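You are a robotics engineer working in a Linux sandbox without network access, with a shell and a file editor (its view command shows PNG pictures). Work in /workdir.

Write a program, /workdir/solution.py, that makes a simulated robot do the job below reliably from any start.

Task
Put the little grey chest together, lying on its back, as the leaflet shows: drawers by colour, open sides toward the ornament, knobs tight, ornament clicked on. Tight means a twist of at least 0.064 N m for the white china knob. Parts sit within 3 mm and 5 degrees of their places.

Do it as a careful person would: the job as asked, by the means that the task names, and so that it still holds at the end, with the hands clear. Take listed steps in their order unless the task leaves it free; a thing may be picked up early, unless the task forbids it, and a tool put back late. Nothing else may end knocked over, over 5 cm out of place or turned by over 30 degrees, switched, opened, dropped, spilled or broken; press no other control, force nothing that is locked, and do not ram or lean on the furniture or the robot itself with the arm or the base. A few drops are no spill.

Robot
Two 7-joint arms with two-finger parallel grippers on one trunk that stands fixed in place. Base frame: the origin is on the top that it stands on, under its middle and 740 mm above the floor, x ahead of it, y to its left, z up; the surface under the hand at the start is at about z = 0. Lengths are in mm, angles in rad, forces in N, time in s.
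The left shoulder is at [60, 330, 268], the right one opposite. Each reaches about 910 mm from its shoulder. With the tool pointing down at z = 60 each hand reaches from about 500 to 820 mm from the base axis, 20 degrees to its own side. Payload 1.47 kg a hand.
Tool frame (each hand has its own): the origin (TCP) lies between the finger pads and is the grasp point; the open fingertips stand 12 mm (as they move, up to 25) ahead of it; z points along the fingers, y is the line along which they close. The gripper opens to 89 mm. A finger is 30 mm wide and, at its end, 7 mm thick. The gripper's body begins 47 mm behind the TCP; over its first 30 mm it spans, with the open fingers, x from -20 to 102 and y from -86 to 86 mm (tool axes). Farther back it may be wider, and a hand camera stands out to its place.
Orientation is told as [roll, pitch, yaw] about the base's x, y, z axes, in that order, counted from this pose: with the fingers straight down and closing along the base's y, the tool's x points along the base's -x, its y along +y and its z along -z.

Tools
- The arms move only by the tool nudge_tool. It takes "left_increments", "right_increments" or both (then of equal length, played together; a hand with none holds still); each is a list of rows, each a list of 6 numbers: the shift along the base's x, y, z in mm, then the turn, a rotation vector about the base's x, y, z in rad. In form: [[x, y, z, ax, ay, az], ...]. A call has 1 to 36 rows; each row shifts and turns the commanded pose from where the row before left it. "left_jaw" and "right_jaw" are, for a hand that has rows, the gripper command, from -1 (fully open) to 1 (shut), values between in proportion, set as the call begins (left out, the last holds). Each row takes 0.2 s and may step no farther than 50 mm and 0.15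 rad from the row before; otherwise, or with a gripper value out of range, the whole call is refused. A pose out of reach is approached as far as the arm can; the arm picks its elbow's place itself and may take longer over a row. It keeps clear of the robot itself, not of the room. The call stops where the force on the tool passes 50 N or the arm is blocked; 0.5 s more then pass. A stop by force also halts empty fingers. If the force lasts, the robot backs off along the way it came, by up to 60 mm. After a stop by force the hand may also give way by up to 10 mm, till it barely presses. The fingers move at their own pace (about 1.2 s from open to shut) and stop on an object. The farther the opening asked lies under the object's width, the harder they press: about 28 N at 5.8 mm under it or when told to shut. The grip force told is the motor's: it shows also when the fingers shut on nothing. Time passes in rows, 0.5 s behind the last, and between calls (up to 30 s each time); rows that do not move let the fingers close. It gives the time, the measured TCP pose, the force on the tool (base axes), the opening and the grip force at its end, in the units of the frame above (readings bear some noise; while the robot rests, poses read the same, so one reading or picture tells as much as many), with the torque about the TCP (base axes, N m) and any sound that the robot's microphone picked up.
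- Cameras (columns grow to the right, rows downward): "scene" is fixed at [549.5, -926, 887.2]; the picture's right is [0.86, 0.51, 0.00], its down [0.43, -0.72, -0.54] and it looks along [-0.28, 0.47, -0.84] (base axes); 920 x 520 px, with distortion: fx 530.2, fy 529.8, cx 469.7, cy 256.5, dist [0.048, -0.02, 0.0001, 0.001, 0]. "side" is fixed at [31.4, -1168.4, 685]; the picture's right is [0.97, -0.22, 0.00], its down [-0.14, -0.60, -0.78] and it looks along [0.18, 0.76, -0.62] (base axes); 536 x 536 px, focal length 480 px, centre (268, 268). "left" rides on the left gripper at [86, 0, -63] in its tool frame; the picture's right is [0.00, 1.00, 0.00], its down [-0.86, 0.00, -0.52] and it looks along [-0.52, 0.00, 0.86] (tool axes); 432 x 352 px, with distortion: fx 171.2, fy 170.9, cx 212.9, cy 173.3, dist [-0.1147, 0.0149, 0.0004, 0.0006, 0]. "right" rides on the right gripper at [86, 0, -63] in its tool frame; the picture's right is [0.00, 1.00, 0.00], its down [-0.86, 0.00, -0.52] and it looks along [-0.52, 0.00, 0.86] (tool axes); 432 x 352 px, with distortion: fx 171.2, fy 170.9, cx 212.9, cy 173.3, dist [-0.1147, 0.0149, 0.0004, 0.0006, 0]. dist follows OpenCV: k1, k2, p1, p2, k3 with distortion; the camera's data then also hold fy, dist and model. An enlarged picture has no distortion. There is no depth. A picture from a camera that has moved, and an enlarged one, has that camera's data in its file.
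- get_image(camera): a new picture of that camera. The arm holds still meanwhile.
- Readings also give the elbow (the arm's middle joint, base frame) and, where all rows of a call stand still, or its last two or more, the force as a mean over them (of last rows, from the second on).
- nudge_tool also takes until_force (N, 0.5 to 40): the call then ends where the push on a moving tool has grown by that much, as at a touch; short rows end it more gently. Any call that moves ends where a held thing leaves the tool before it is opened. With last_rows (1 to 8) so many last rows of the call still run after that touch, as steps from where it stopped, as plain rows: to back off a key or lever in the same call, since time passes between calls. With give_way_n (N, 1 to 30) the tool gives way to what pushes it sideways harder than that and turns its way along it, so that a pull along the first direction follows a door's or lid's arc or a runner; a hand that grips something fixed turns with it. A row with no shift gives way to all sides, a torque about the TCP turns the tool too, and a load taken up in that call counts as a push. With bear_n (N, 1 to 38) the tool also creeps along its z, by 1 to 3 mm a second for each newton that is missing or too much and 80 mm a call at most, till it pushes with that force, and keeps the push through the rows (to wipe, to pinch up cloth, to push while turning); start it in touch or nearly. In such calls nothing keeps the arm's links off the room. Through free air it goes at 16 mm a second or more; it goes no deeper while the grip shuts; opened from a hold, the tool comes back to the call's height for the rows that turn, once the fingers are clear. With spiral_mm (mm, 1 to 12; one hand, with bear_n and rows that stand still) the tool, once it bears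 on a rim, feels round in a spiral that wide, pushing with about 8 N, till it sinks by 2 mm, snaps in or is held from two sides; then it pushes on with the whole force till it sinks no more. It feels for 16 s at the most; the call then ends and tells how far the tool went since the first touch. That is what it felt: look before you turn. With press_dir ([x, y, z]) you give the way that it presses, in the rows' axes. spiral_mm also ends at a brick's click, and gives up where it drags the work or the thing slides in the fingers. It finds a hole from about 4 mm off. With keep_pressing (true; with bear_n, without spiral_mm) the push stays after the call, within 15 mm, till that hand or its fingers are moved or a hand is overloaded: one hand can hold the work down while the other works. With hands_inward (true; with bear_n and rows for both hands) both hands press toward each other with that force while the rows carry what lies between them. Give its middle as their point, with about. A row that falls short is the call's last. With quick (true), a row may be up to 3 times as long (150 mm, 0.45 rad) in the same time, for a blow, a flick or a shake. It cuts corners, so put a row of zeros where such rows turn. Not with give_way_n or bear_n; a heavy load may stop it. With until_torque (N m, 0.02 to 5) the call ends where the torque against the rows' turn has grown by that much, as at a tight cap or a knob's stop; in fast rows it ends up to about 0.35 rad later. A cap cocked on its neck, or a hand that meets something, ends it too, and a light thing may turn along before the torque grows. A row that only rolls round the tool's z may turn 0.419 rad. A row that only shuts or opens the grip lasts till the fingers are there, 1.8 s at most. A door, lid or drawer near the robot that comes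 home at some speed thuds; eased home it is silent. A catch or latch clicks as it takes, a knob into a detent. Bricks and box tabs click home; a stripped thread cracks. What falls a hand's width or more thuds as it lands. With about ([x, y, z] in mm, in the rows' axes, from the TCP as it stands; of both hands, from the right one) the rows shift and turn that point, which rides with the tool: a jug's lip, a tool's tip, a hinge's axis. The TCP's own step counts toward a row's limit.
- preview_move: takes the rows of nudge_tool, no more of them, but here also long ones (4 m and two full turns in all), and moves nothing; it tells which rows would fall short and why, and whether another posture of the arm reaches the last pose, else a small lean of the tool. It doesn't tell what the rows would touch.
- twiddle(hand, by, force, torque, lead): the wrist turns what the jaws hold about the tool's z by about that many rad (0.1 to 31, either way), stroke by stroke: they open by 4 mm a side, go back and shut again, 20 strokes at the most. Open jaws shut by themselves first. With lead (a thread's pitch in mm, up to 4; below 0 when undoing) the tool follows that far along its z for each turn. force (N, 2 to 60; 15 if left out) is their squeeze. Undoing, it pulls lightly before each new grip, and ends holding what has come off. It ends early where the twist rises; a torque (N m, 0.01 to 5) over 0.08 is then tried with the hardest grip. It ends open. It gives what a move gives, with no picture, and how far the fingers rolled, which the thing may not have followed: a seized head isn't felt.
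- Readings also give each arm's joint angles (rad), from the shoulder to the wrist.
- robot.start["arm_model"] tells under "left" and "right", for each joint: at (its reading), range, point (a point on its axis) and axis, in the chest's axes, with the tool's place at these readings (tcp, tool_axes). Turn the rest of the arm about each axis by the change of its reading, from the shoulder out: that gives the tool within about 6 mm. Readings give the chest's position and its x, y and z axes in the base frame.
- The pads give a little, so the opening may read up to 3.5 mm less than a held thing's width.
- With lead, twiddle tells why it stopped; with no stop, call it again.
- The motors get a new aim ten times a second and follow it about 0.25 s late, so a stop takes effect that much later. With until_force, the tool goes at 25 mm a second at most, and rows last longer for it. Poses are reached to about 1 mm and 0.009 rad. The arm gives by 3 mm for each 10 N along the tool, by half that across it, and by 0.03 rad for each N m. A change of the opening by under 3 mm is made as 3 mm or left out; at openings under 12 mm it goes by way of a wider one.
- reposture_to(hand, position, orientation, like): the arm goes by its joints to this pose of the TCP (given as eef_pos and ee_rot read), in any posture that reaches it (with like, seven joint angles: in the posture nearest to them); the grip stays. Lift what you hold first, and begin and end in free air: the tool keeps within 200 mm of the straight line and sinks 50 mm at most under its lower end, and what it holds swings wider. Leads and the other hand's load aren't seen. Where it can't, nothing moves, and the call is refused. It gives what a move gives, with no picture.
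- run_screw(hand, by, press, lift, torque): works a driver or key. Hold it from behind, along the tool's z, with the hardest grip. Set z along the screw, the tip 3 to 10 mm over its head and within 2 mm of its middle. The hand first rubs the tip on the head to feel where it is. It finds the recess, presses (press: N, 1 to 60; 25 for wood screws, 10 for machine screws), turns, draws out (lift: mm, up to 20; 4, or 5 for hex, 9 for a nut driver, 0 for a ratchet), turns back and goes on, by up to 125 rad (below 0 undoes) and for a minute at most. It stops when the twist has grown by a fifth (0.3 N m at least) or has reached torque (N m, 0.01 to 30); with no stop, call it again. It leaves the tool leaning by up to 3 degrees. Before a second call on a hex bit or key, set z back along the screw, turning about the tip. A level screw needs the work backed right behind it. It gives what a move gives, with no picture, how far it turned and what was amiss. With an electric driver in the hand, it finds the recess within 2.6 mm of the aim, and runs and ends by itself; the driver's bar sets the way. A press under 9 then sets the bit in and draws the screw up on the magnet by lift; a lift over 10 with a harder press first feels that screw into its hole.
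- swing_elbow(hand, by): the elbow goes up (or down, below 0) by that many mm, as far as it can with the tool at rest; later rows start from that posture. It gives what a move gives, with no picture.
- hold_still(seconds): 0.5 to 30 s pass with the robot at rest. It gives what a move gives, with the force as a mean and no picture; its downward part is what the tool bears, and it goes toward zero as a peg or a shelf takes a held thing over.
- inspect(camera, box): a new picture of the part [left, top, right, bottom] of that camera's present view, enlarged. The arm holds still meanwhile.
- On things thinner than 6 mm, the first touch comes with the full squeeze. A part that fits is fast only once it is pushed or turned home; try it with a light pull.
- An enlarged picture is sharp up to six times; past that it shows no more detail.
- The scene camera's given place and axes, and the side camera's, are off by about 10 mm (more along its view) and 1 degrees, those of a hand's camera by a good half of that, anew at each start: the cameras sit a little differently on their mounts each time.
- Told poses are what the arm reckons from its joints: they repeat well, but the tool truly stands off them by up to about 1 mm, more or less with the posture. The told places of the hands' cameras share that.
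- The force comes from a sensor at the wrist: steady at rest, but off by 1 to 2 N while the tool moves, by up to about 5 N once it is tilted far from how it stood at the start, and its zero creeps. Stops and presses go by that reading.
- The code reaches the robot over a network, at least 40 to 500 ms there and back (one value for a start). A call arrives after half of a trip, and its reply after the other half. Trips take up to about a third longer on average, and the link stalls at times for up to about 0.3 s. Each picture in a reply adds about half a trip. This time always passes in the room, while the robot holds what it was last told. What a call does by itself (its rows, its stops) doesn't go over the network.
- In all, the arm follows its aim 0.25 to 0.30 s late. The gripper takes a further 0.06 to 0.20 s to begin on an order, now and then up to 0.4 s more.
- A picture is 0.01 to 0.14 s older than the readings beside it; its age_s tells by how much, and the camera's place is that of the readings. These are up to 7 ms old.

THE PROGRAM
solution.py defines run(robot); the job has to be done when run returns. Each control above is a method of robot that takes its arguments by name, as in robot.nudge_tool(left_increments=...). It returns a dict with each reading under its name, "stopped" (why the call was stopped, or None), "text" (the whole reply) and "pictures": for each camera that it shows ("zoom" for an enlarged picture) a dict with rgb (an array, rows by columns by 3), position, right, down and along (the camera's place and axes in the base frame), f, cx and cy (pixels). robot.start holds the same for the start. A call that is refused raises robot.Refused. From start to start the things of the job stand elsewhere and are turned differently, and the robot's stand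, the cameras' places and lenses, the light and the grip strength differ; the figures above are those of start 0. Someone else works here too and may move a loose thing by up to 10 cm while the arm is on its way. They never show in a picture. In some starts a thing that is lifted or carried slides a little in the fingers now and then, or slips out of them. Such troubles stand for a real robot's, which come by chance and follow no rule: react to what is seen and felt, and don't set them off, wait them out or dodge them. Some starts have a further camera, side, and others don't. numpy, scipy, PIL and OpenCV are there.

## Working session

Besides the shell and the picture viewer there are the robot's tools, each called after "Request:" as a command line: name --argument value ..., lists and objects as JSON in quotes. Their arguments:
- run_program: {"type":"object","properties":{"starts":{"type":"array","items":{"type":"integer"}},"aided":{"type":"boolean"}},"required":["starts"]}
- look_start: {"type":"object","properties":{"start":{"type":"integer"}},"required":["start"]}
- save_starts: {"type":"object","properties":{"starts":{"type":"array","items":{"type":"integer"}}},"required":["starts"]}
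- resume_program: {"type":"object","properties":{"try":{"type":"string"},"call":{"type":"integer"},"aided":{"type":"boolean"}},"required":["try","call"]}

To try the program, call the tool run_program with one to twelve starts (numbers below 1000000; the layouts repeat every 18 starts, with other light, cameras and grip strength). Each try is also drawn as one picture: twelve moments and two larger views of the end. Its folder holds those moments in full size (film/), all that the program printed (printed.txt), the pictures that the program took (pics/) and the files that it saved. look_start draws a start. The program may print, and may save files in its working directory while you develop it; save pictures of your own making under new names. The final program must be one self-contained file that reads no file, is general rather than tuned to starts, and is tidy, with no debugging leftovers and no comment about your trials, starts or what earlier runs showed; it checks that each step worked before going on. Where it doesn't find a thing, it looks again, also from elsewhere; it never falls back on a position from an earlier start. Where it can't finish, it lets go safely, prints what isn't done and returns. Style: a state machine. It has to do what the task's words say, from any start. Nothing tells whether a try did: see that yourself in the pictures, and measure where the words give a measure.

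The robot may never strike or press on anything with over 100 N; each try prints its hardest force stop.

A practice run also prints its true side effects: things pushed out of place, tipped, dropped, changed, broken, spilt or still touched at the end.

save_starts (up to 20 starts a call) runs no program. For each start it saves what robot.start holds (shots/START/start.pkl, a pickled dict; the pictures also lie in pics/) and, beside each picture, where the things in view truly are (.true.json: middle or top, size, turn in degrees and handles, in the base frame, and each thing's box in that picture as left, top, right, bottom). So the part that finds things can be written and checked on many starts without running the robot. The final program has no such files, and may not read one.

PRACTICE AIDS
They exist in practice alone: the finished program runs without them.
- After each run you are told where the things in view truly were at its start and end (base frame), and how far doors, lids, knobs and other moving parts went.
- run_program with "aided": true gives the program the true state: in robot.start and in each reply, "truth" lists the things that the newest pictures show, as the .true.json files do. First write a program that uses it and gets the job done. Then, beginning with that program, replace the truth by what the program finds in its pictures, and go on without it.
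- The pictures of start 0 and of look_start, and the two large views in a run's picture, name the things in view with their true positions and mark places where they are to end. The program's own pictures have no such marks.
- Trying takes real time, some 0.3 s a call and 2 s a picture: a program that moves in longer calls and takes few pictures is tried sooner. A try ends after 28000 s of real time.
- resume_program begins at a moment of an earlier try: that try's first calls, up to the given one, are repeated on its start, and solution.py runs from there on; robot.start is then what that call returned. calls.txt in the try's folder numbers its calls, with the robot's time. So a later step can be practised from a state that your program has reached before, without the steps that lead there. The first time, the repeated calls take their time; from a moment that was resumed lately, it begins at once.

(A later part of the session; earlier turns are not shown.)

```bash
cd /workdir; sleep 45; cat /tmp/t10_0.txt | cut -c1-330; pgrep -af t10; cat dev/build.py
```

```text
18 (371,-373) r12/28 r21/28 r28/28 r21/28 r28/28[102,-208 l0.80]>r28/28 r28/28 r28/28 r15*/28 r-35/28 r28/28 r28/28 r28/28[141,-430 l0.55]>r28/28 r28/28 r28/28 r28/28 r28/28  t21
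20 (289,209) r21/28v r21/28 r28/28 l28/28 l28/28[140,471 l0.30]>l28/28 l24/15*v l28/28 l28/28 l-4/13 l28/28 l28/28 r28/28 l28/28v l28/28 r28/28 l28/28v  t13
22 (322,-251) r21/28 r21/28 r28/28 r28/28 l26'/28v[112,-217 l0.30]>r28/28 l28/28v[429,-93 l0.00]>r28/28 l28/28v[345,-40 l0.00]>r28/27 l28/28vv l28/28 r28/28 r28/-5*v[185,-365 l0.80]>r8/28v r28/28[219,-493 l0.30]>r28/28 r28/28 r15*/28 r28/28 r28/28  t28
24 (320,-399) r21/28 r21/28 r28/28 r28/4 l28/28v[221,-240 l0.00]>r28/28 r28/28 r28/9* l28/28v[106,-172 l0.00]>r28/28 r6/28 r27/15 r28/28 r28/28 r28/3 r28/28 r28/28[120,-463 l0.55]>r28/28 r28/28  t14
26 (324,-245) r21/28 r21/28 r28/28 l28/28v l21/25v r27/28 l28/28v r28/28 r28/28 r12/26'[152,-386 l0.55]>l28/28v r28/28 r28/28[166,-452 l0.55]>r28/28 r28/28 r15*/28 r28/28[273,-404 l0.30]>r28/28 r9/28  t26
28 (310,32) r21/28 r21/28 r28/28 l28/28 r28/28v l26/28v l28/28 l20/28 l-3/28 r28/27[89,-46 l0.30]>l28/28v l28/28 l28/28 l28/28 r27/28 l22'/19vv[31,-111 l0.55]>l28/28 r28/28  t33
31 (263,-243) r21/10 r21/-2 r28/27 r28/25 r28/28 l28/28v l14/21 l28/28v l18/28 r21/28 r28/28 r28/28[264,-431 l0.30]>r28/28 r9/26'[148,-386 l0.55]>l28/21v r13/14'[62,-426 l0.55]>l28/28v r28/28 r28/28  t23
31575 timeout 560 python t10.py 0
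"""build.py dev|lib|final [extra.py ...] [RUN:call:STATE]"""
import sys,glob,pickle,base64
parts=sorted(glob.glob('/workdir/src/*.py'))
mode=sys.argv[1] if len(sys.argv)>1 else 'dev'
txt=''.join(open(p).read() for p in parts)
wrap=open('/workdir/dev/wrap.py').read()
open('/workdir/dev/lib.py','w').write(txt+wrap+'\ndef note(*a):\n    if NOTES: print(*a)\nNOTES=False\n')
for extra in sys.argv[2:]:
    if ':' in extra:
        run,call,state=extra.split(':'); data=pickle.load(open(f'/workdir/runs/{run}/snaps.pkl','rb'))[int(call),state]
        txt+=f'\nRESUME=({call},{state!r},{base64.b64encode(data).decode()!r})\n'
    else: txt+='\n'+open(extra).read()
if mode=='dev': txt+=wrap
elif mode!='lib': txt=''.join(l for l in txt.splitlines(True) if not l.rstrip().endswith('#DEV'))
compile(txt,'solution.py','exec')
if mode!='lib': open('/workdir/solution.py','w').write(txt)
print(len(txt.splitlines()),'lines')
```

```bash
cd /workdir; sleep 20; cat /tmp/t10_0.txt | tail -n 2 | cut -c1-330; pgrep -af t10; python dev/build.py dev; free -m; df -h /workdir | tail -n 1
```

```text
33 (307,-65) r22/28 r21/28 r28/28 r28/28 l28/28v l28/28 r28/28v r28/28 l1/28v r14*/28 l21/28v l28/28 l28/28[217,-331 l0.30]>r28/28v l28/28v l28/28 r18/28  t25
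35 (389,50) r21/28v r21/28 r28/28 l19/28 r28/28v l23/28v l28/28 l24/23'[203,284 l0.80]>r28/28v l-9/27v l28/28 r28/28 l28/28v l28/28 l28/28 l28/28 r17/3*[69,-233 l0.80]>l28/28v  t14
2275 lines
               total        used        free      shared  buff/cache   available
Mem:            3984         389        3323          13         521        3595
Swap:              0           0           0
/dev/vda        252G  8.9G   73G  11% /
```

Request:
run_program --starts '[83,84,85,86,87,88,89,90,91,92]'

```text
start 83: the program ran to its end; ended at 2381 s after 798 calls; force stops 0; side effects: none; picture: runs/029_start83/film.png
truly, at the start (base frame, mm): little grey chest middle [320.0, 79.0, 39.0], turned 178.0 degrees; long divider middle [425.0, -235.0, 41.0], turned -90.0 degrees; short divider middle [345.0, -235.0, 41.0], turned -90.0 degrees; short divider middle [385.0, -235.0, 41.0], turned -90.0 degrees; small pink drawer middle [447.0, 225.0, 40.0], turned -153.0 degrees; small yellow drawer middle [147.0, 208.0, 40.0], turned -123.0 degrees; small green drawer middle [346.0, 309.0, 40.0], turned 96.0 degrees; small teal drawer middle [456.0, 364.0, 40.0], turned -155.0 degrees; small blue drawer middle [227.0, 303.0, 40.0], turned 127.0 degrees; small purple drawer middle [279.0, 214.0, 40.0], turned -88.0 degrees; white china knob middle [192.0, -175.0, 13.0], turned -141.0 degrees; white china knob middle [181.0, -244.0, 13.0], turned -103.0 degrees; white china knob middle [222.0, -323.0, 13.0], turned -145.0 degrees; white china knob middle [195.0, -120.0, 13.0], turned -135.0 degrees; white china knob middle [365.0, -105.0, 13.0], turned -156.0 degrees; white china knob middle [341.0, -380.0, 13.0], turned -166.0 degrees
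truly, at the end (base frame, mm): little grey chest middle [320.0, 78.0, 39.0], turned 178.0 degrees; long divider middle [319.0, 85.0, 38.0], turned -2.0 degrees; short divider middle [351.0, 83.0, 38.0], turned -92.0 degrees; short divider middle [287.0, 86.0, 38.0], turned -92.0 degrees; small pink drawer middle [383.0, 55.0, 45.0], turned 178.0 degrees; small yellow drawer middle [319.0, 57.0, 45.0], turned 178.0 degrees; small green drawer middle [255.0, 59.0, 45.0], turned 178.0 degrees; small teal drawer middle [385.0, 110.0, 45.0], turned 178.0 degrees; small blue drawer middle [321.0, 112.0, 45.0], turned 179.0 degrees; small purple drawer middle [257.0, 114.0, 45.0], turned 178.0 degrees; white china knob middle [383.0, 55.0, 88.0], turned -113.0 degrees; white china knob middle [255.0, 59.0, 88.0], turned -75.0 degrees; white china knob middle [385.0, 110.0, 88.0], turned 93.0 degrees; white china knob middle [321.0, 112.0, 88.0], turned -106.0 degrees; white china knob middle [257.0, 114.0, 88.0], turned -128.0 degrees; white china knob middle [319.0, 57.0, 88.0], turned -108.0 degrees
SURVEY: the left camera's pictures of the chest do not agree
PICK: the fingers closed to 0 mm, not on the pink drawer
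PICK: the right hand fell short: stopped in row 8 (right hand): the force on the tool changed by as much as was asked; the commanded pose now lies on the row's line, as far along as the tool got
The chest is put together.
real time 2199 calls 798 MB 259 cpu 88

start 84: the program ran to its end; ended at 2186 s after 679 calls; force stops 0; side effects: none; picture: runs/029_start84/film.png
truly, at the start (base frame, mm): little grey chest middle [356.0, 101.0, 39.0], turned -92.0 degrees; long divider middle [421.0, -147.0, 41.0], turned -69.0 degrees; short divider middle [346.0, -175.0, 41.0], turned -69.0 degrees; short divider middle [384.0, -161.0, 41.0], turned -69.0 degrees; small pink drawer middle [405.0, 292.0, 40.0], turned 68.0 degrees; small yellow drawer middle [191.0, 297.0, 40.0], turned 162.0 degrees; small green drawer middle [338.0, 436.0, 40.0], turned -80.0 degrees; small teal drawer middle [435.0, 413.0, 40.0], turned -66.0 degrees; small blue drawer middle [213.0, 379.0, 40.0], turned 15.0 degrees; small purple drawer middle [302.0, 276.0, 40.0], turned -95.0 degrees; white china knob middle [198.0, -8.0, 13.0], turned 77.0 degrees; white china knob middle [187.0, -100.0, 13.0], turned -68.0 degrees; white china knob middle [83.0, -35.0, 13.0], turned -101.0 degrees; white china knob middle [196.0, 83.0, 13.0], turned -174.0 degrees; white china knob middle [206.0, -54.0, 13.0], turned -96.0 degrees; white china knob middle [279.0, -205.0, 13.0], turned -84.0 degrees
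truly, at the end (base frame, mm): little grey chest middle [356.0, 101.0, 39.0], turned -93.0 degrees; long divider middle [349.0, 101.0, 38.0], turned -93.0 degrees; short divider middle [348.0, 69.0, 38.0], turned -3.0 degrees; short divider middle [350.0, 133.0, 38.0], turned -3.0 degrees; small pink drawer middle [380.0, 164.0, 45.0], turned -92.0 degrees; small yellow drawer middle [377.0, 100.0, 45.0], turned -92.0 degrees; small green drawer middle [374.0, 36.0, 45.0], turned -93.0 degrees; small teal drawer middle [324.0, 166.0, 45.0], turned -93.0 degrees; small blue drawer middle [321.0, 102.0, 45.0], turned -91.0 degrees; small purple drawer middle [318.0, 39.0, 45.0], turned -93.0 degrees; white china knob middle [380.0, 164.0, 88.0], turned 106.0 degrees; white china knob middle [318.0, 39.0, 88.0], turned -39.0 degrees; white china knob middle [321.0, 102.0, 88.0], turned -162.0 degrees; white china knob middle [324.0, 166.0, 88.0], turned -148.0 degrees; white china knob middle [374.0, 36.0, 88.0], turned -68.0 degrees; white china knob middle [377.0, 100.0, 88.0], turned -56.0 degrees
The chest is put together.
real time 2055 calls 679 MB 260 cpu 63

start 85: the program ran to its end; ended at 2145 s after 710 calls; force stops 0; side effects: none; picture: runs/029_start85/film.png
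truly, at the start (base frame, mm): little grey chest middle [270.0, -244.0, 39.0], turned -90.0 degrees; long divider middle [425.0, -529.0, 41.0], turned -88.0 degrees; short divider middle [345.0, -531.0, 41.0], turned -88.0 degrees; short divider middle [385.0, -530.0, 41.0], turned -88.0 degrees; small pink drawer middle [427.0, -81.0, 40.0], turned -52.0 degrees; small yellow drawer middle [124.0, 16.0, 40.0], turned 68.0 degrees; small green drawer middle [308.0, 5.0, 40.0], turned -163.0 degrees; small teal drawer middle [428.0, 59.0, 40.0], turned -167.0 degrees; small blue drawer middle [117.0, -88.0, 40.0], turned -96.0 degrees; small purple drawer middle [325.0, -81.0, 40.0], turned -75.0 degrees; white china knob middle [147.0, -386.0, 13.0], turned 160.0 degrees; white china knob middle [61.0, -426.0, 13.0], turned 157.0 degrees; white china knob middle [154.0, -597.0, 13.0], turned -15.0 degrees; white china knob middle [263.0, -431.0, 13.0], turned -119.0 degrees; white china knob middle [242.0, -494.0, 13.0], turned 139.0 degrees; white china knob middle [220.0, -560.0, 13.0], turned 163.0 degrees
truly, at the end (base frame, mm): little grey chest middle [271.0, -244.0, 39.0], turned -90.0 degrees; long divider middle [264.0, -245.0, 38.0], turned -90.0 degrees; short divider middle [263.0, -276.0, 38.0], turned 0.0 degrees; short divider middle [264.0, -212.0, 38.0], turned 0.0 degrees; small pink drawer middle [292.0, -180.0, 45.0], turned -90.0 degrees; small yellow drawer middle [292.0, -244.0, 45.0], turned -90.0 degrees; small green drawer middle [291.0, -308.0, 45.0], turned -90.0 degrees; small teal drawer middle [236.0, -180.0, 45.0], turned -89.0 degrees; small blue drawer middle [236.0, -244.0, 45.0], turned -90.0 degrees; small purple drawer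 middle [236.0, -308.0, 45.0], turned -90.0 degrees; white china knob middle [236.0, -244.0, 88.0], turned -20.0 degrees; white china knob middle [236.0, -308.0, 88.0], turned 97.0 degrees; white china knob middle [236.0, -180.0, 88.0], turned 109.0 degrees; white china knob middle [291.0, -308.0, 88.0], turned -120.0 degrees; white china knob middle [292.0, -244.0, 88.0], turned -160.0 degrees; white china knob middle [292.0, -180.0, 88.0], turned -106.0 degrees
The chest is put together.
real time 2063 calls 710 MB 257 cpu 68

start 86: the program ran to its end; ended at 2042 s after 716 calls; force stops 0; side effects: none; picture: runs/029_start86/film.png
truly, at the start (base frame, mm): little grey chest middle [335.0, 218.0, 39.0], turned -92.0 degrees; long divider middle [422.0, -6.0, 41.0], turned -82.0 degrees; short divider middle [343.0, -18.0, 41.0], turned -82.0 degrees; short divider middle [382.0, -12.0, 41.0], turned -82.0 degrees; small pink drawer middle [416.0, 387.0, 40.0], turned 46.0 degrees; small yellow drawer middle [220.0, 418.0, 40.0], turned 105.0 degrees; small green drawer middle [321.0, 505.0, 40.0], turned -118.0 degrees; small teal drawer middle [449.0, 507.0, 40.0], turned -99.0 degrees; small blue drawer middle [125.0, 417.0, 40.0], turned 144.0 degrees; small purple drawer middle [327.0, 385.0, 40.0], turned -79.0 degrees; white china knob middle [183.0, 142.0, 13.0], turned 73.0 degrees; white china knob middle [135.0, 1.0, 13.0], turned 145.0 degrees; white china knob middle [285.0, -122.0, 13.0], turned -66.0 degrees; white china knob middle [283.0, 68.0, 13.0], turned -95.0 degrees; white china knob middle [212.0, 88.0, 13.0], turned -85.0 degrees; white china knob middle [200.0, -45.0, 13.0], turned -64.0 degrees
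truly, at the end (base frame, mm): little grey chest middle [335.0, 219.0, 39.0], turned -92.0 degrees; long divider middle [329.0, 219.0, 38.0], turned -92.0 degrees; short divider middle [329.0, 251.0, 38.0], turned -2.0 degrees; short divider middle [327.0, 187.0, 38.0], turned -2.0 degrees; small pink drawer middle [359.0, 282.0, 45.0], turned -93.0 degrees; small yellow drawer middle [356.0, 218.0, 45.0], turned -92.0 degrees; small green drawer middle [354.0, 155.0, 45.0], turned -92.0 degrees; small teal drawer middle [303.0, 284.0, 45.0], turned -90.0 degrees; small blue drawer middle [300.0, 220.0, 45.0], turned -90.0 degrees; small purple drawer middle [299.0, 156.0, 45.0], turned -92.0 degrees; white china knob middle [356.0, 218.0, 88.0], turned 71.0 degrees; white china knob middle [303.0, 284.0, 88.0], turned -153.0 degrees; white china knob middle [354.0, 155.0, 88.0], turned -37.0 degrees; white china knob middle [300.0, 220.0, 88.0], turned -35.0 degrees; white china knob middle [299.0, 156.0, 88.0], turned -87.0 degrees; white china knob middle [359.0, 282.0, 88.0], turned -7.0 degrees
PICK: the fingers closed to 0 mm, not on the green drawer
PICK: the teal drawer's knob is not where it was
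The chest is put together.
real time 1948 calls 716 MB 267 cpu 69

start 87: the program ran to its end; ended at 2208 s after 667 calls; force stops 0; side effects: none; picture: runs/029_start87/film.png
truly, at the start (base frame, mm): little grey chest middle [306.0, -59.0, 39.0], turned 4.0 degrees; long divider middle [425.0, -373.0, 41.0], turned -89.0 degrees; short divider middle [345.0, -374.0, 41.0], turned -89.0 degrees; short divider middle [385.0, -373.0, 41.0], turned -89.0 degrees; small pink drawer middle [376.0, 131.0, 40.0], turned -81.0 degrees; small yellow drawer middle [135.0, 26.0, 40.0], turned -64.0 degrees; small green drawer middle [270.0, 224.0, 40.0], turned -13.0 degrees; small teal drawer middle [524.0, 227.0, 40.0], turned -40.0 degrees; small blue drawer middle [93.0, 170.0, 40.0], turned 161.0 degrees; small purple drawer middle [240.0, 116.0, 40.0], turned 51.0 degrees; white china knob middle [155.0, -145.0, 13.0], turned -49.0 degrees; white china knob middle [221.0, -274.0, 13.0], turned 97.0 degrees; white china knob middle [218.0, -331.0, 13.0], turned 155.0 degrees; white china knob middle [303.0, -185.0, 13.0], turned 55.0 degrees; white china knob middle [263.0, -256.0, 13.0], turned 84.0 degrees; white china knob middle [228.0, -380.0, 13.0], turned -116.0 degrees
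truly, at the end (base frame, mm): little grey chest middle [306.0, -59.0, 39.0], turned 3.0 degrees; long divider middle [307.0, -65.0, 38.0], turned 3.0 degrees; short divider middle [275.0, -67.0, 38.0], turned -87.0 degrees; short divider middle [339.0, -64.0, 38.0], turned -87.0 degrees; small pink drawer middle [241.0, -41.0, 45.0], turned 4.0 degrees; small yellow drawer middle [305.0, -37.0, 45.0], turned 4.0 degrees; small green drawer middle [369.0, -34.0, 45.0], turned 4.0 degrees; small teal drawer middle [244.0, -97.0, 45.0], turned 4.0 degrees; small blue drawer middle [308.0, -93.0, 45.0], turned 3.0 degrees; small purple drawer middle [372.0, -90.0, 45.0], turned 4.0 degrees; white china knob middle [308.0, -93.0, 88.0], turned 14.0 degrees; white china knob middle [369.0, -34.0, 88.0], turned 101.0 degrees; white china knob middle [372.0, -90.0, 88.0], turned -172.0 degrees; white china knob middle [244.0, -97.0, 88.0], turned 60.0 degrees; white china knob middle [241.0, -41.0, 88.0], turned 87.0 degrees; white china knob middle [305.0, -37.0, 88.0], turned 92.0 degrees
The chest is put together.
real time 2062 calls 667 MB 257 cpu 75

start 88: the program ran to its end; ended at 2307 s after 802 calls; force stops 0; side effects: none; picture: runs/029_start88/film.png
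truly, at the start (base frame, mm): little grey chest middle [351.0, -273.0, 39.0], turned 78.0 degrees; long divider middle [427.0, -593.0, 41.0], turned -103.0 degrees; short divider middle [349.0, -574.0, 41.0], turned -103.0 degrees; short divider middle [388.0, -583.0, 41.0], turned -103.0 degrees; small pink drawer middle [441.0, -71.0, 40.0], turned -113.0 degrees; small yellow drawer middle [42.0, -118.0, 40.0], turned 121.0 degrees; small green drawer middle [249.0, -74.0, 40.0], turned -8.0 degrees; small teal drawer middle [371.0, 32.0, 40.0], turned -140.0 degrees; small blue drawer middle [147.0, -51.0, 40.0], turned -77.0 degrees; small purple drawer middle [334.0, -62.0, 40.0], turned -115.0 degrees; white china knob middle [161.0, -391.0, 13.0], turned 17.0 degrees; white china knob middle [151.0, -453.0, 13.0], turned 0.0 degrees; white china knob middle [215.0, -443.0, 13.0], turned -175.0 degrees; white china knob middle [202.0, -313.0, 13.0], turned -115.0 degrees; white china knob middle [221.0, -508.0, 13.0], turned -94.0 degrees; white china knob middle [151.0, -548.0, 13.0], turned -107.0 degrees
truly, at the end (base frame, mm): little grey chest middle [350.0, -273.0, 39.0], turned 77.0 degrees; long divider middle [357.0, -274.0, 38.0], turned -103.0 degrees; short divider middle [350.0, -305.0, 38.0], turned -13.0 degrees; short divider middle [364.0, -243.0, 38.0], turned -13.0 degrees; small pink drawer middle [316.0, -331.0, 45.0], turned 78.0 degrees; small yellow drawer middle [330.0, -268.0, 45.0], turned 78.0 degrees; small green drawer middle [344.0, -206.0, 45.0], turned 78.0 degrees; small teal drawer middle [370.0, -343.0, 45.0], turned 78.0 degrees; small blue drawer middle [384.0, -280.0, 45.0], turned 78.0 degrees; small purple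 drawer middle [398.0, -218.0, 45.0], turned 77.0 degrees; white china knob middle [344.0, -206.0, 88.0], turned -145.0 degrees; white china knob middle [398.0, -218.0, 88.0], turned 107.0 degrees; white china knob middle [330.0, -268.0, 88.0], turned 23.0 degrees; white china knob middle [370.0, -343.0, 88.0], turned 88.0 degrees; white china knob middle [316.0, -331.0, 88.0], turned -45.0 degrees; white china knob middle [384.0, -280.0, 88.0], turned -28.0 degrees
PICK: the purple drawer left the fingers
PICK: the left arm cannot go down from this posture
The chest is put together.
real time 2144 calls 802 MB 257 cpu 94

start 89: the program ran to its end; ended at 2527 s after 880 calls; force stops 0; side effects: none; picture: runs/029_start89/film.png
truly, at the start (base frame, mm): little grey chest middle [388.0, 43.0, 39.0], turned 172.0 degrees; long divider middle [454.0, -228.0, 41.0], turned -87.0 degrees; short divider middle [374.0, -233.0, 41.0], turned -87.0 degrees; short divider middle [414.0, -231.0, 41.0], turned -87.0 degrees; small pink drawer middle [459.0, 203.0, 40.0], turned 152.0 degrees; small yellow drawer middle [168.0, 136.0, 40.0], turned -115.0 degrees; small green drawer middle [294.0, 345.0, 40.0], turned -179.0 degrees; small teal drawer middle [492.0, 364.0, 40.0], turned 68.0 degrees; small blue drawer middle [204.0, 284.0, 40.0], turned 165.0 degrees; small purple drawer middle [362.0, 246.0, 40.0], turned -29.0 degrees; white china knob middle [279.0, -99.0, 13.0], turned 58.0 degrees; white china knob middle [162.0, -38.0, 13.0], turned 96.0 degrees; white china knob middle [99.0, -166.0, 13.0], turned -87.0 degrees; white china knob middle [221.0, -8.0, 13.0], turned 74.0 degrees; white china knob middle [193.0, -179.0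, 13.0], turned -123.0 degrees; white china knob middle [295.0, -226.0, 13.0], turned 82.0 degrees
truly, at the end (base frame, mm): little grey chest middle [388.0, 43.0, 39.0], turned 172.0 degrees; long divider middle [389.0, 49.0, 38.0], turned -8.0 degrees; short divider middle [357.0, 54.0, 38.0], turned -98.0 degrees; short divider middle [421.0, 45.0, 38.0], turned -98.0 degrees; small pink drawer middle [449.0, 13.0, 45.0], turned 172.0 degrees; small yellow drawer middle [385.0, 22.0, 45.0], turned 173.0 degrees; small green drawer middle [322.0, 31.0, 45.0], turned 173.0 degrees; small teal drawer middle [457.0, 68.0, 45.0], turned 174.0 degrees; small blue drawer middle [393.0, 77.0, 45.0], turned 173.0 degrees; small purple drawer middle [330.0, 86.0, 45.0], turned 173.0 degrees; white china knob middle [330.0, 86.0, 88.0], turned 83.0 degrees; white china knob middle [322.0, 31.0, 88.0], turned 118.0 degrees; white china knob middle [457.0, 68.0, 88.0], turned -64.0 degrees; white china knob middle [393.0, 77.0, 88.0], turned 66.0 degrees; white china knob middle [449.0, 13.0, 88.0], turned -100.0 degrees; white china knob middle [385.0, 22.0, 88.0], turned 104.0 degrees
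SURVEY: the left camera's pictures of the chest do not agree
PICK: the yellow drawer left the fingers
PICK: the blue drawer left the fingers
PICK: the teal drawer left the fingers
PICK: the right hand fell short: stopped in row 9 (right hand): the force on the tool changed by as much as was asked; the commanded pose now lies on the row's line, as far along as the tool got
PICK: the left arm cannot go down from this posture
The chest is put together.
real time 2424 calls 880 MB 259 cpu 103

start 90: the program ran to its end; ended at 1966 s after 643 calls; force stops 0; side effects: none; picture: runs/029_start90/film.png
truly, at the start (base frame, mm): little grey chest middle [373.0, -365.0, 39.0], turned -4.0 degrees; long divider middle [457.0, -676.0, 41.0], turned -101.0 degrees; short divider middle [379.0, -661.0, 41.0], turned -101.0 degrees; short divider middle [418.0, -669.0, 41.0], turned -101.0 degrees; small pink drawer middle [458.0, -122.0, 40.0], turned 87.0 degrees; small yellow drawer middle [104.0, -208.0, 40.0], turned 21.0 degrees; small green drawer middle [368.0, -54.0, 40.0], turned 95.0 degrees; small teal drawer middle [543.0, -26.0, 40.0], turned 175.0 degrees; small blue drawer middle [200.0, -187.0, 40.0], turned 50.0 degrees; small purple drawer middle [339.0, -139.0, 40.0], turned -55.0 degrees; white china knob middle [143.0, -429.0, 13.0], turned -29.0 degrees; white china knob middle [262.0, -511.0, 13.0], turned 70.0 degrees; white china knob middle [100.0, -634.0, 13.0], turned 110.0 degrees; white china knob middle [381.0, -527.0, 13.0], turned -53.0 degrees; white china knob middle [203.0, -613.0, 13.0], turned -53.0 degrees; white china knob middle [254.0, -613.0, 13.0], turned -124.0 degrees
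truly, at the end (base frame, mm): little grey chest middle [372.0, -365.0, 39.0], turned -6.0 degrees; long divider middle [371.0, -372.0, 38.0], turned -6.0 degrees; short divider middle [340.0, -369.0, 38.0], turned -96.0 degrees; short divider middle [403.0, -376.0, 38.0], turned -96.0 degrees; small pink drawer middle [310.0, -338.0, 45.0], turned -5.0 degrees; small yellow drawer middle [374.0, -345.0, 45.0], turned -5.0 degrees; small green drawer middle [438.0, -351.0, 45.0], turned -5.0 degrees; small teal drawer middle [305.0, -394.0, 45.0], turned -5.0 degrees; small blue drawer middle [368.0, -400.0, 45.0], turned -5.0 degrees; small purple drawer middle [432.0, -406.0, 45.0], turned -5.0 degrees; white china knob middle [432.0, -406.0, 88.0], turned 143.0 degrees; white china knob middle [310.0, -338.0, 88.0], turned 95.0 degrees; white china knob middle [305.0, -394.0, 88.0], turned 165.0 degrees; white china knob middle [374.0, -345.0, 88.0], turned -28.0 degrees; white china knob middle [368.0, -400.0, 88.0], turned 1.0 degrees; white china knob middle [438.0, -351.0, 88.0], turned -68.0 degrees
The chest is put together.
real time 1927 calls 643 MB 260 cpu 68

start 91: the program ran to its end; ended at 2227 s after 641 calls; force stops 0; side effects: none; picture: runs/029_start91/film.png
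truly, at the start (base frame, mm): little grey chest middle [296.0, 204.0, 39.0], turned -84.0 degrees; long divider middle [447.0, -3.0, 41.0], turned -72.0 degrees; short divider middle [371.0, -27.0, 41.0], turned -72.0 degrees; short divider middle [409.0, -15.0, 41.0], turned -72.0 degrees; small pink drawer middle [442.0, 444.0, 40.0], turned -110.0 degrees; small yellow drawer middle [209.0, 439.0, 40.0], turned -24.0 degrees; small green drawer middle [311.0, 519.0, 40.0], turned -94.0 degrees; small teal drawer middle [383.0, 565.0, 40.0], turned -175.0 degrees; small blue drawer middle [175.0, 532.0, 40.0], turned 6.0 degrees; small purple drawer middle [360.0, 415.0, 40.0], turned -69.0 degrees; white china knob middle [94.0, 217.0, 13.0], turned -6.0 degrees; white china knob middle [47.0, 109.0, 13.0], turned 45.0 degrees; white china knob middle [260.0, -131.0, 13.0], turned 138.0 degrees; white china knob middle [251.0, 40.0, 13.0], turned -95.0 degrees; white china knob middle [195.0, 51.0, 13.0], turned -119.0 degrees; white china knob middle [262.0, -26.0, 13.0], turned 14.0 degrees
truly, at the end (base frame, mm): little grey chest middle [297.0, 205.0, 39.0], turned -85.0 degrees; long divider middle [291.0, 205.0, 38.0], turned -85.0 degrees; short divider middle [288.0, 236.0, 38.0], turned 5.0 degrees; short divider middle [293.0, 173.0, 38.0], turned 5.0 degrees; small pink drawer middle [312.0, 271.0, 45.0], turned -85.0 degrees; small yellow drawer middle [318.0, 207.0, 45.0], turned -84.0 degrees; small green drawer middle [324.0, 143.0, 45.0], turned -84.0 degrees; small teal drawer middle [257.0, 266.0, 45.0], turned -84.0 degrees; small blue drawer middle [263.0, 203.0, 45.0], turned -85.0 degrees; small purple drawer middle [269.0, 139.0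, 45.0], turned -85.0 degrees; white china knob middle [257.0, 266.0, 88.0], turned -118.0 degrees; white china knob middle [269.0, 139.0, 88.0], turned -71.0 degrees; white china knob middle [318.0, 207.0, 88.0], turned 175.0 degrees; white china knob middle [312.0, 271.0, 88.0], turned -30.0 degrees; white china knob middle [263.0, 203.0, 88.0], turned -85.0 degrees; white china knob middle [324.0, 143.0, 88.0], turned 51.0 degrees
The chest is put together.
real time 2059 calls 641 MB 256 cpu 61

start 92: the program ran to its end; ended at 2005 s after 689 calls; force stops 0; side effects: none; picture: runs/029_start92/film.png
truly, at the start (base frame, mm): little grey chest middle [288.0, 216.0, 39.0], turned 0.0 degrees; long divider middle [465.0, -21.0, 41.0], turned -101.0 degrees; short divider middle [387.0, -6.0, 41.0], turned -101.0 degrees; short divider middle [426.0, -14.0, 41.0], turned -101.0 degrees; small pink drawer middle [457.0, 410.0, 40.0], turned 30.0 degrees; small yellow drawer middle [139.0, 470.0, 40.0], turned -20.0 degrees; small green drawer middle [349.0, 522.0, 40.0], turned 33.0 degrees; small teal drawer middle [514.0, 507.0, 40.0], turned -15.0 degrees; small blue drawer middle [249.0, 533.0, 40.0], turned -107.0 degrees; small purple drawer middle [350.0, 369.0, 40.0], turned -30.0 degrees; white china knob middle [188.0, 2.0, 13.0], turned -124.0 degrees; white china knob middle [135.0, -19.0, 13.0], turned -145.0 degrees; white china knob middle [298.0, -102.0, 13.0], turned -24.0 degrees; white china knob middle [207.0, 66.0, 13.0], turned -165.0 degrees; white china knob middle [310.0, -26.0, 13.0], turned -98.0 degrees; white china knob middle [269.0, 33.0, 13.0], turned 170.0 degrees
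truly, at the end (base frame, mm): little grey chest middle [288.0, 216.0, 39.0], turned -1.0 degrees; long divider middle [288.0, 209.0, 38.0], turned -1.0 degrees; short divider middle [320.0, 209.0, 38.0], turned -91.0 degrees; short divider middle [256.0, 210.0, 38.0], turned -91.0 degrees; small pink drawer middle [224.0, 238.0, 45.0], turned 0.0 degrees; small yellow drawer middle [288.0, 237.0, 45.0], turned 0.0 degrees; small green drawer middle [352.0, 236.0, 45.0], turned -1.0 degrees; small teal drawer middle [224.0, 182.0, 45.0], turned 0.0 degrees; small blue drawer middle [287.0, 182.0, 45.0], turned 0.0 degrees; small purple drawer middle [351.0, 180.0, 45.0], turned -1.0 degrees; white china knob middle [352.0, 236.0, 88.0], turned -59.0 degrees; white china knob middle [224.0, 182.0, 88.0], turned -113.0 degrees; white china knob middle [288.0, 237.0, 88.0], turned 6.0 degrees; white china knob middle [287.0, 182.0, 88.0], turned -170.0 degrees; white china knob middle [224.0, 238.0, 88.0], turned -68.0 degrees; white china knob middle [351.0, 180.0, 88.0], turned -160.0 degrees
PICK: the fingers closed to 0 mm, not on the blue drawer's knob
The chest is put together.
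real time 2050 calls 689 MB 267 cpu 63
```

```bash
cd /workdir; for s in 83 89; do echo == $s; head -n 40 runs/029_start$s/notes.txt | cut -c1-260; done; grep -l "do not agree" runs/*/printed.txt
```

```text
== 83
[0s n0 c0 r0] SURVEY 
   chest [0.576 0.524 0.271] [0.522 0.572]
   mount left 8 0.48 [ -3.88  -2.67 -13.08] [ 1.  -2.9 -3.6] [319.02  53.83   0.06]
!!! SURVEY: the left camera's pictures of the chest do not agree
[91s n42 c42 r67] RECOVER 
[91s n42 c42 r67] SURVEY 
   chest [0.581 0.526 0.273] [0.782 0.611]
   mount left 8 0.81 [ -3.78  -4.52 -12.89] [-4.  -2.8 -2.7] [320.08  85.73   0.13]
   mount right 7 0.88 [ 0.68  3.13 -5.76] [-7.2  9.7 -2.6] [319.81  85.28  -0.1 ]
   find long divider [(0.54, 0.87, 215, [0.0, 0.0, 1.0])]
   find right short divider [(0.62, 0.81, 125, [0.0, 0.0, 1.0])]
   find left short divider [(0.58, 0.85, 129, [0.0, 0.0, 1.0])]
   find green drawer [(0.69, 0.87, 160, [0.0, 0.0, 1.0])]
   find yellow drawer [(0.82, 0.83, 202, [0.0, 0.0, 1.0])]
   find pink drawer [(0.78, 0.87, 162, [0.0, 0.0, 1.0])]
   find purple drawer [(0.72, 0.84, 176, [0.0, 0.0, 1.0])]
   find blue drawer [(0.73, 0.91, 162, [0.0, 0.0, 1.0])]
   find teal drawer [(0.76, 0.86, 154, [0.0, 0.0, 1.0])]
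   find green drawer's knob [(0.9, 0.8, 75, [0.0, 0.0, 1.0])]
   find yellow drawer's knob [(0.88, 0.77, 73, [0.0, 0.0, 1.0])]
   find pink drawer's knob [(0.88, 0.8, 71, [0.0, 0.0, 1.0])]
   find purple drawer's knob [(0.86, 0.85, 73, [0.0, 0.0, 1.0])]
   find blue drawer's knob [(0.86, 0.83, 70, [0.0, 0.0, 1.0])]
   find teal drawer's knob [(0.84, 0.8, 75, [0.0, 0.0, 1.0])]
   find ornament [(0.69, 0.93, 93, [0.0, 0.0, 1.0])]
   rack [0.79] [-0.36  0.3   0.05 -0.    0.   -0.  ]
[208s n95 c95 r176] NEXT 
[208s n95 c95 r176] PICK long divider
   errand right [ 0.25 -0.32 -0.    2.33  0.    1.13 -1.32] 16 28 False [ 425. -236.    8.]
   seen 1.0 89 [-0.054  0.794  0.     0.     0.    -0.003]
   close 0.96 344 [ 0.369 -0.309 -0.224 -0.     0.001  0.002]
   grip 5.9 [0.26 0.06 0.44] [ 0.  -0.6 -0.1]
[251s n108 c108 r199] CARRY long divider
   chest 0.86 138 [-0.081 -0.157 -0.141  0.     0.     0.   ]
[254s n111 c111 r203] AIM long divider
   held 1 [0.82 0.94 0.97 0.82 0.73] 113 [ 1.201 -0.466 -0.073  0.    -0.    -0.001] [ 1.79  -0.576  5.18  -0.    -0.002  0.001]
   held 1 [0.7  0.92 0.96 0.83 0.84] 345 [ 1.152 -0.65   0.129  0.     0.    -0.001] [ 1.704 -0.69   5.605  0.    -0.001  0.001]
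   chest 0.92 618 [ 0.246  0.427  0.256  0.    -0.     0.   ]
[260s n116 c116 r211] INSERT long divider
   aimed [ 0.4 -0.   2.4 -2.   1.3  6.1] [ 0.  -0.5 -0.2] [0.09 0.01 0.01]
== 89
[0s n0 c0 r0] SURVEY 
   chest [0.522 0.471 0.244] [0.633 0.53 ]
   mount left 8 0.56 [ 2.16  9.08 -3.9 ] [  3.8   2.8 -18.5] [394.69  48.07  -0.28]
!!! SURVEY: the left camera's pictures of the chest do not agree
[88s n42 c42 r79] RECOVER 
[88s n42 c42 r79] SURVEY 
   chest [0.523 0.468 0.263] [0.614 0.521]
   mount left 8 0.88 [  2.13   8.84 -16.64] [-3.   2.7 -7.3] [388.91  50.03   0.03]
   mount right 7 0.87 [-2.15 -2.82 -6.28] [-1.2  2.3  7.7] [388.91  48.82  -0.11]
   find long divider [(0.56, 0.9, 217, [0.0, 0.0, 1.0])]
   find right short divider [(0.63, 0.81, 125, [0.0, 0.0, 1.0])]
   find left short divider [(0.62, 0.83, 117, [0.0, 0.0, 1.0])]
   find green drawer [(0.7, 0.88, 160, [0.0, 0.0, 1.0])]
   find yellow drawer [(0.82, 0.87, 164, [0.0, 0.0, 1.0])]
   find pink drawer [(0.78, 0.85, 182, [0.0, 0.0, 1.0])]
   find purple drawer [(0.72, 0.92, 160, [0.0, 0.0, 1.0])]
   find blue drawer [(0.72, 0.9, 155, [0.0, 0.0, 1.0])]
   find teal drawer [(0.72, 0.95, 165, [0.0, 0.0, 1.0])]
   find green drawer's knob [(0.83, 0.77, 72, [0.0, 0.0, 1.0])]
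   find yellow drawer's knob [(0.83, 0.79, 74, [0.0, 0.0, 1.0])]
   find pink drawer's knob [(0.82, 0.79, 72, [0.0, 0.0, 1.0])]
   find purple drawer's knob [(0.82, 0.81, 73, [0.0, 0.0, 1.0])]
   find blue drawer's knob [(0.82, 0.7, 70, [0.0, 0.0, 1.0])]
   find teal drawer's knob [(0.7, 0.86, 71, [0.0, 0.0, 1.0])]
   find ornament [(0.72, 0.95, 106, [0.0, 0.0, 1.0])]
   rack [0.865] [-0.3   0.69  0.08 -0.    0.   -0.  ]
[204s n96 c96 r214] NEXT 
[204s n96 c96 r214] PICK long divider
   errand right [ 0.25 -0.22 -0.    2.24  0.    1.12 -1.38] 21 28 False [ 453. -230.    8.]
   seen 1.0 126 [-0.157  0.281  0.     0.     0.    -0.004]
   close 0.93 500 [ 0.537 -0.179 -0.019  0.     0.002  0.002]
   grip 6.1 [-0.68  0.03 -0.16] [-0.2  0.3  0.5]
[247s n109 c109 r243] CARRY long divider
   chest 0.87 150 [-0.201 -0.431 -0.277  0.     0.    -0.   ]
[250s n112 c112 r246] AIM long divider
   held 1 [0.69 0.94 0.96 0.85 0.75] 131 [ 0.938 -1.395  0.025 -0.    -0.     0.003] [ 1.045 -1.371  2.942  0.    -0.002  0.004]
   held 0 [0.91 0.91 0.9  0.72 0.85] 433 [ 2.36  -0.419  0.374 -0.     0.    -0.   ] [ 0.591 -0.372  2.708  0.    -0.002  0.   ]
   chest 0.92 642 [0.212 0.413 0.452 0.    0.    0.001]
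[255s n117 c117 r256] INSERT long divider
   aimed [ 0.4 -0.5  3.3 -0.1 -0.  -1.3] [ 0.3  0.6 -0.6] [-0.08  0.04  0.  ]
runs/029_start83/printed.txt
runs/029_start89/printed.txt
```

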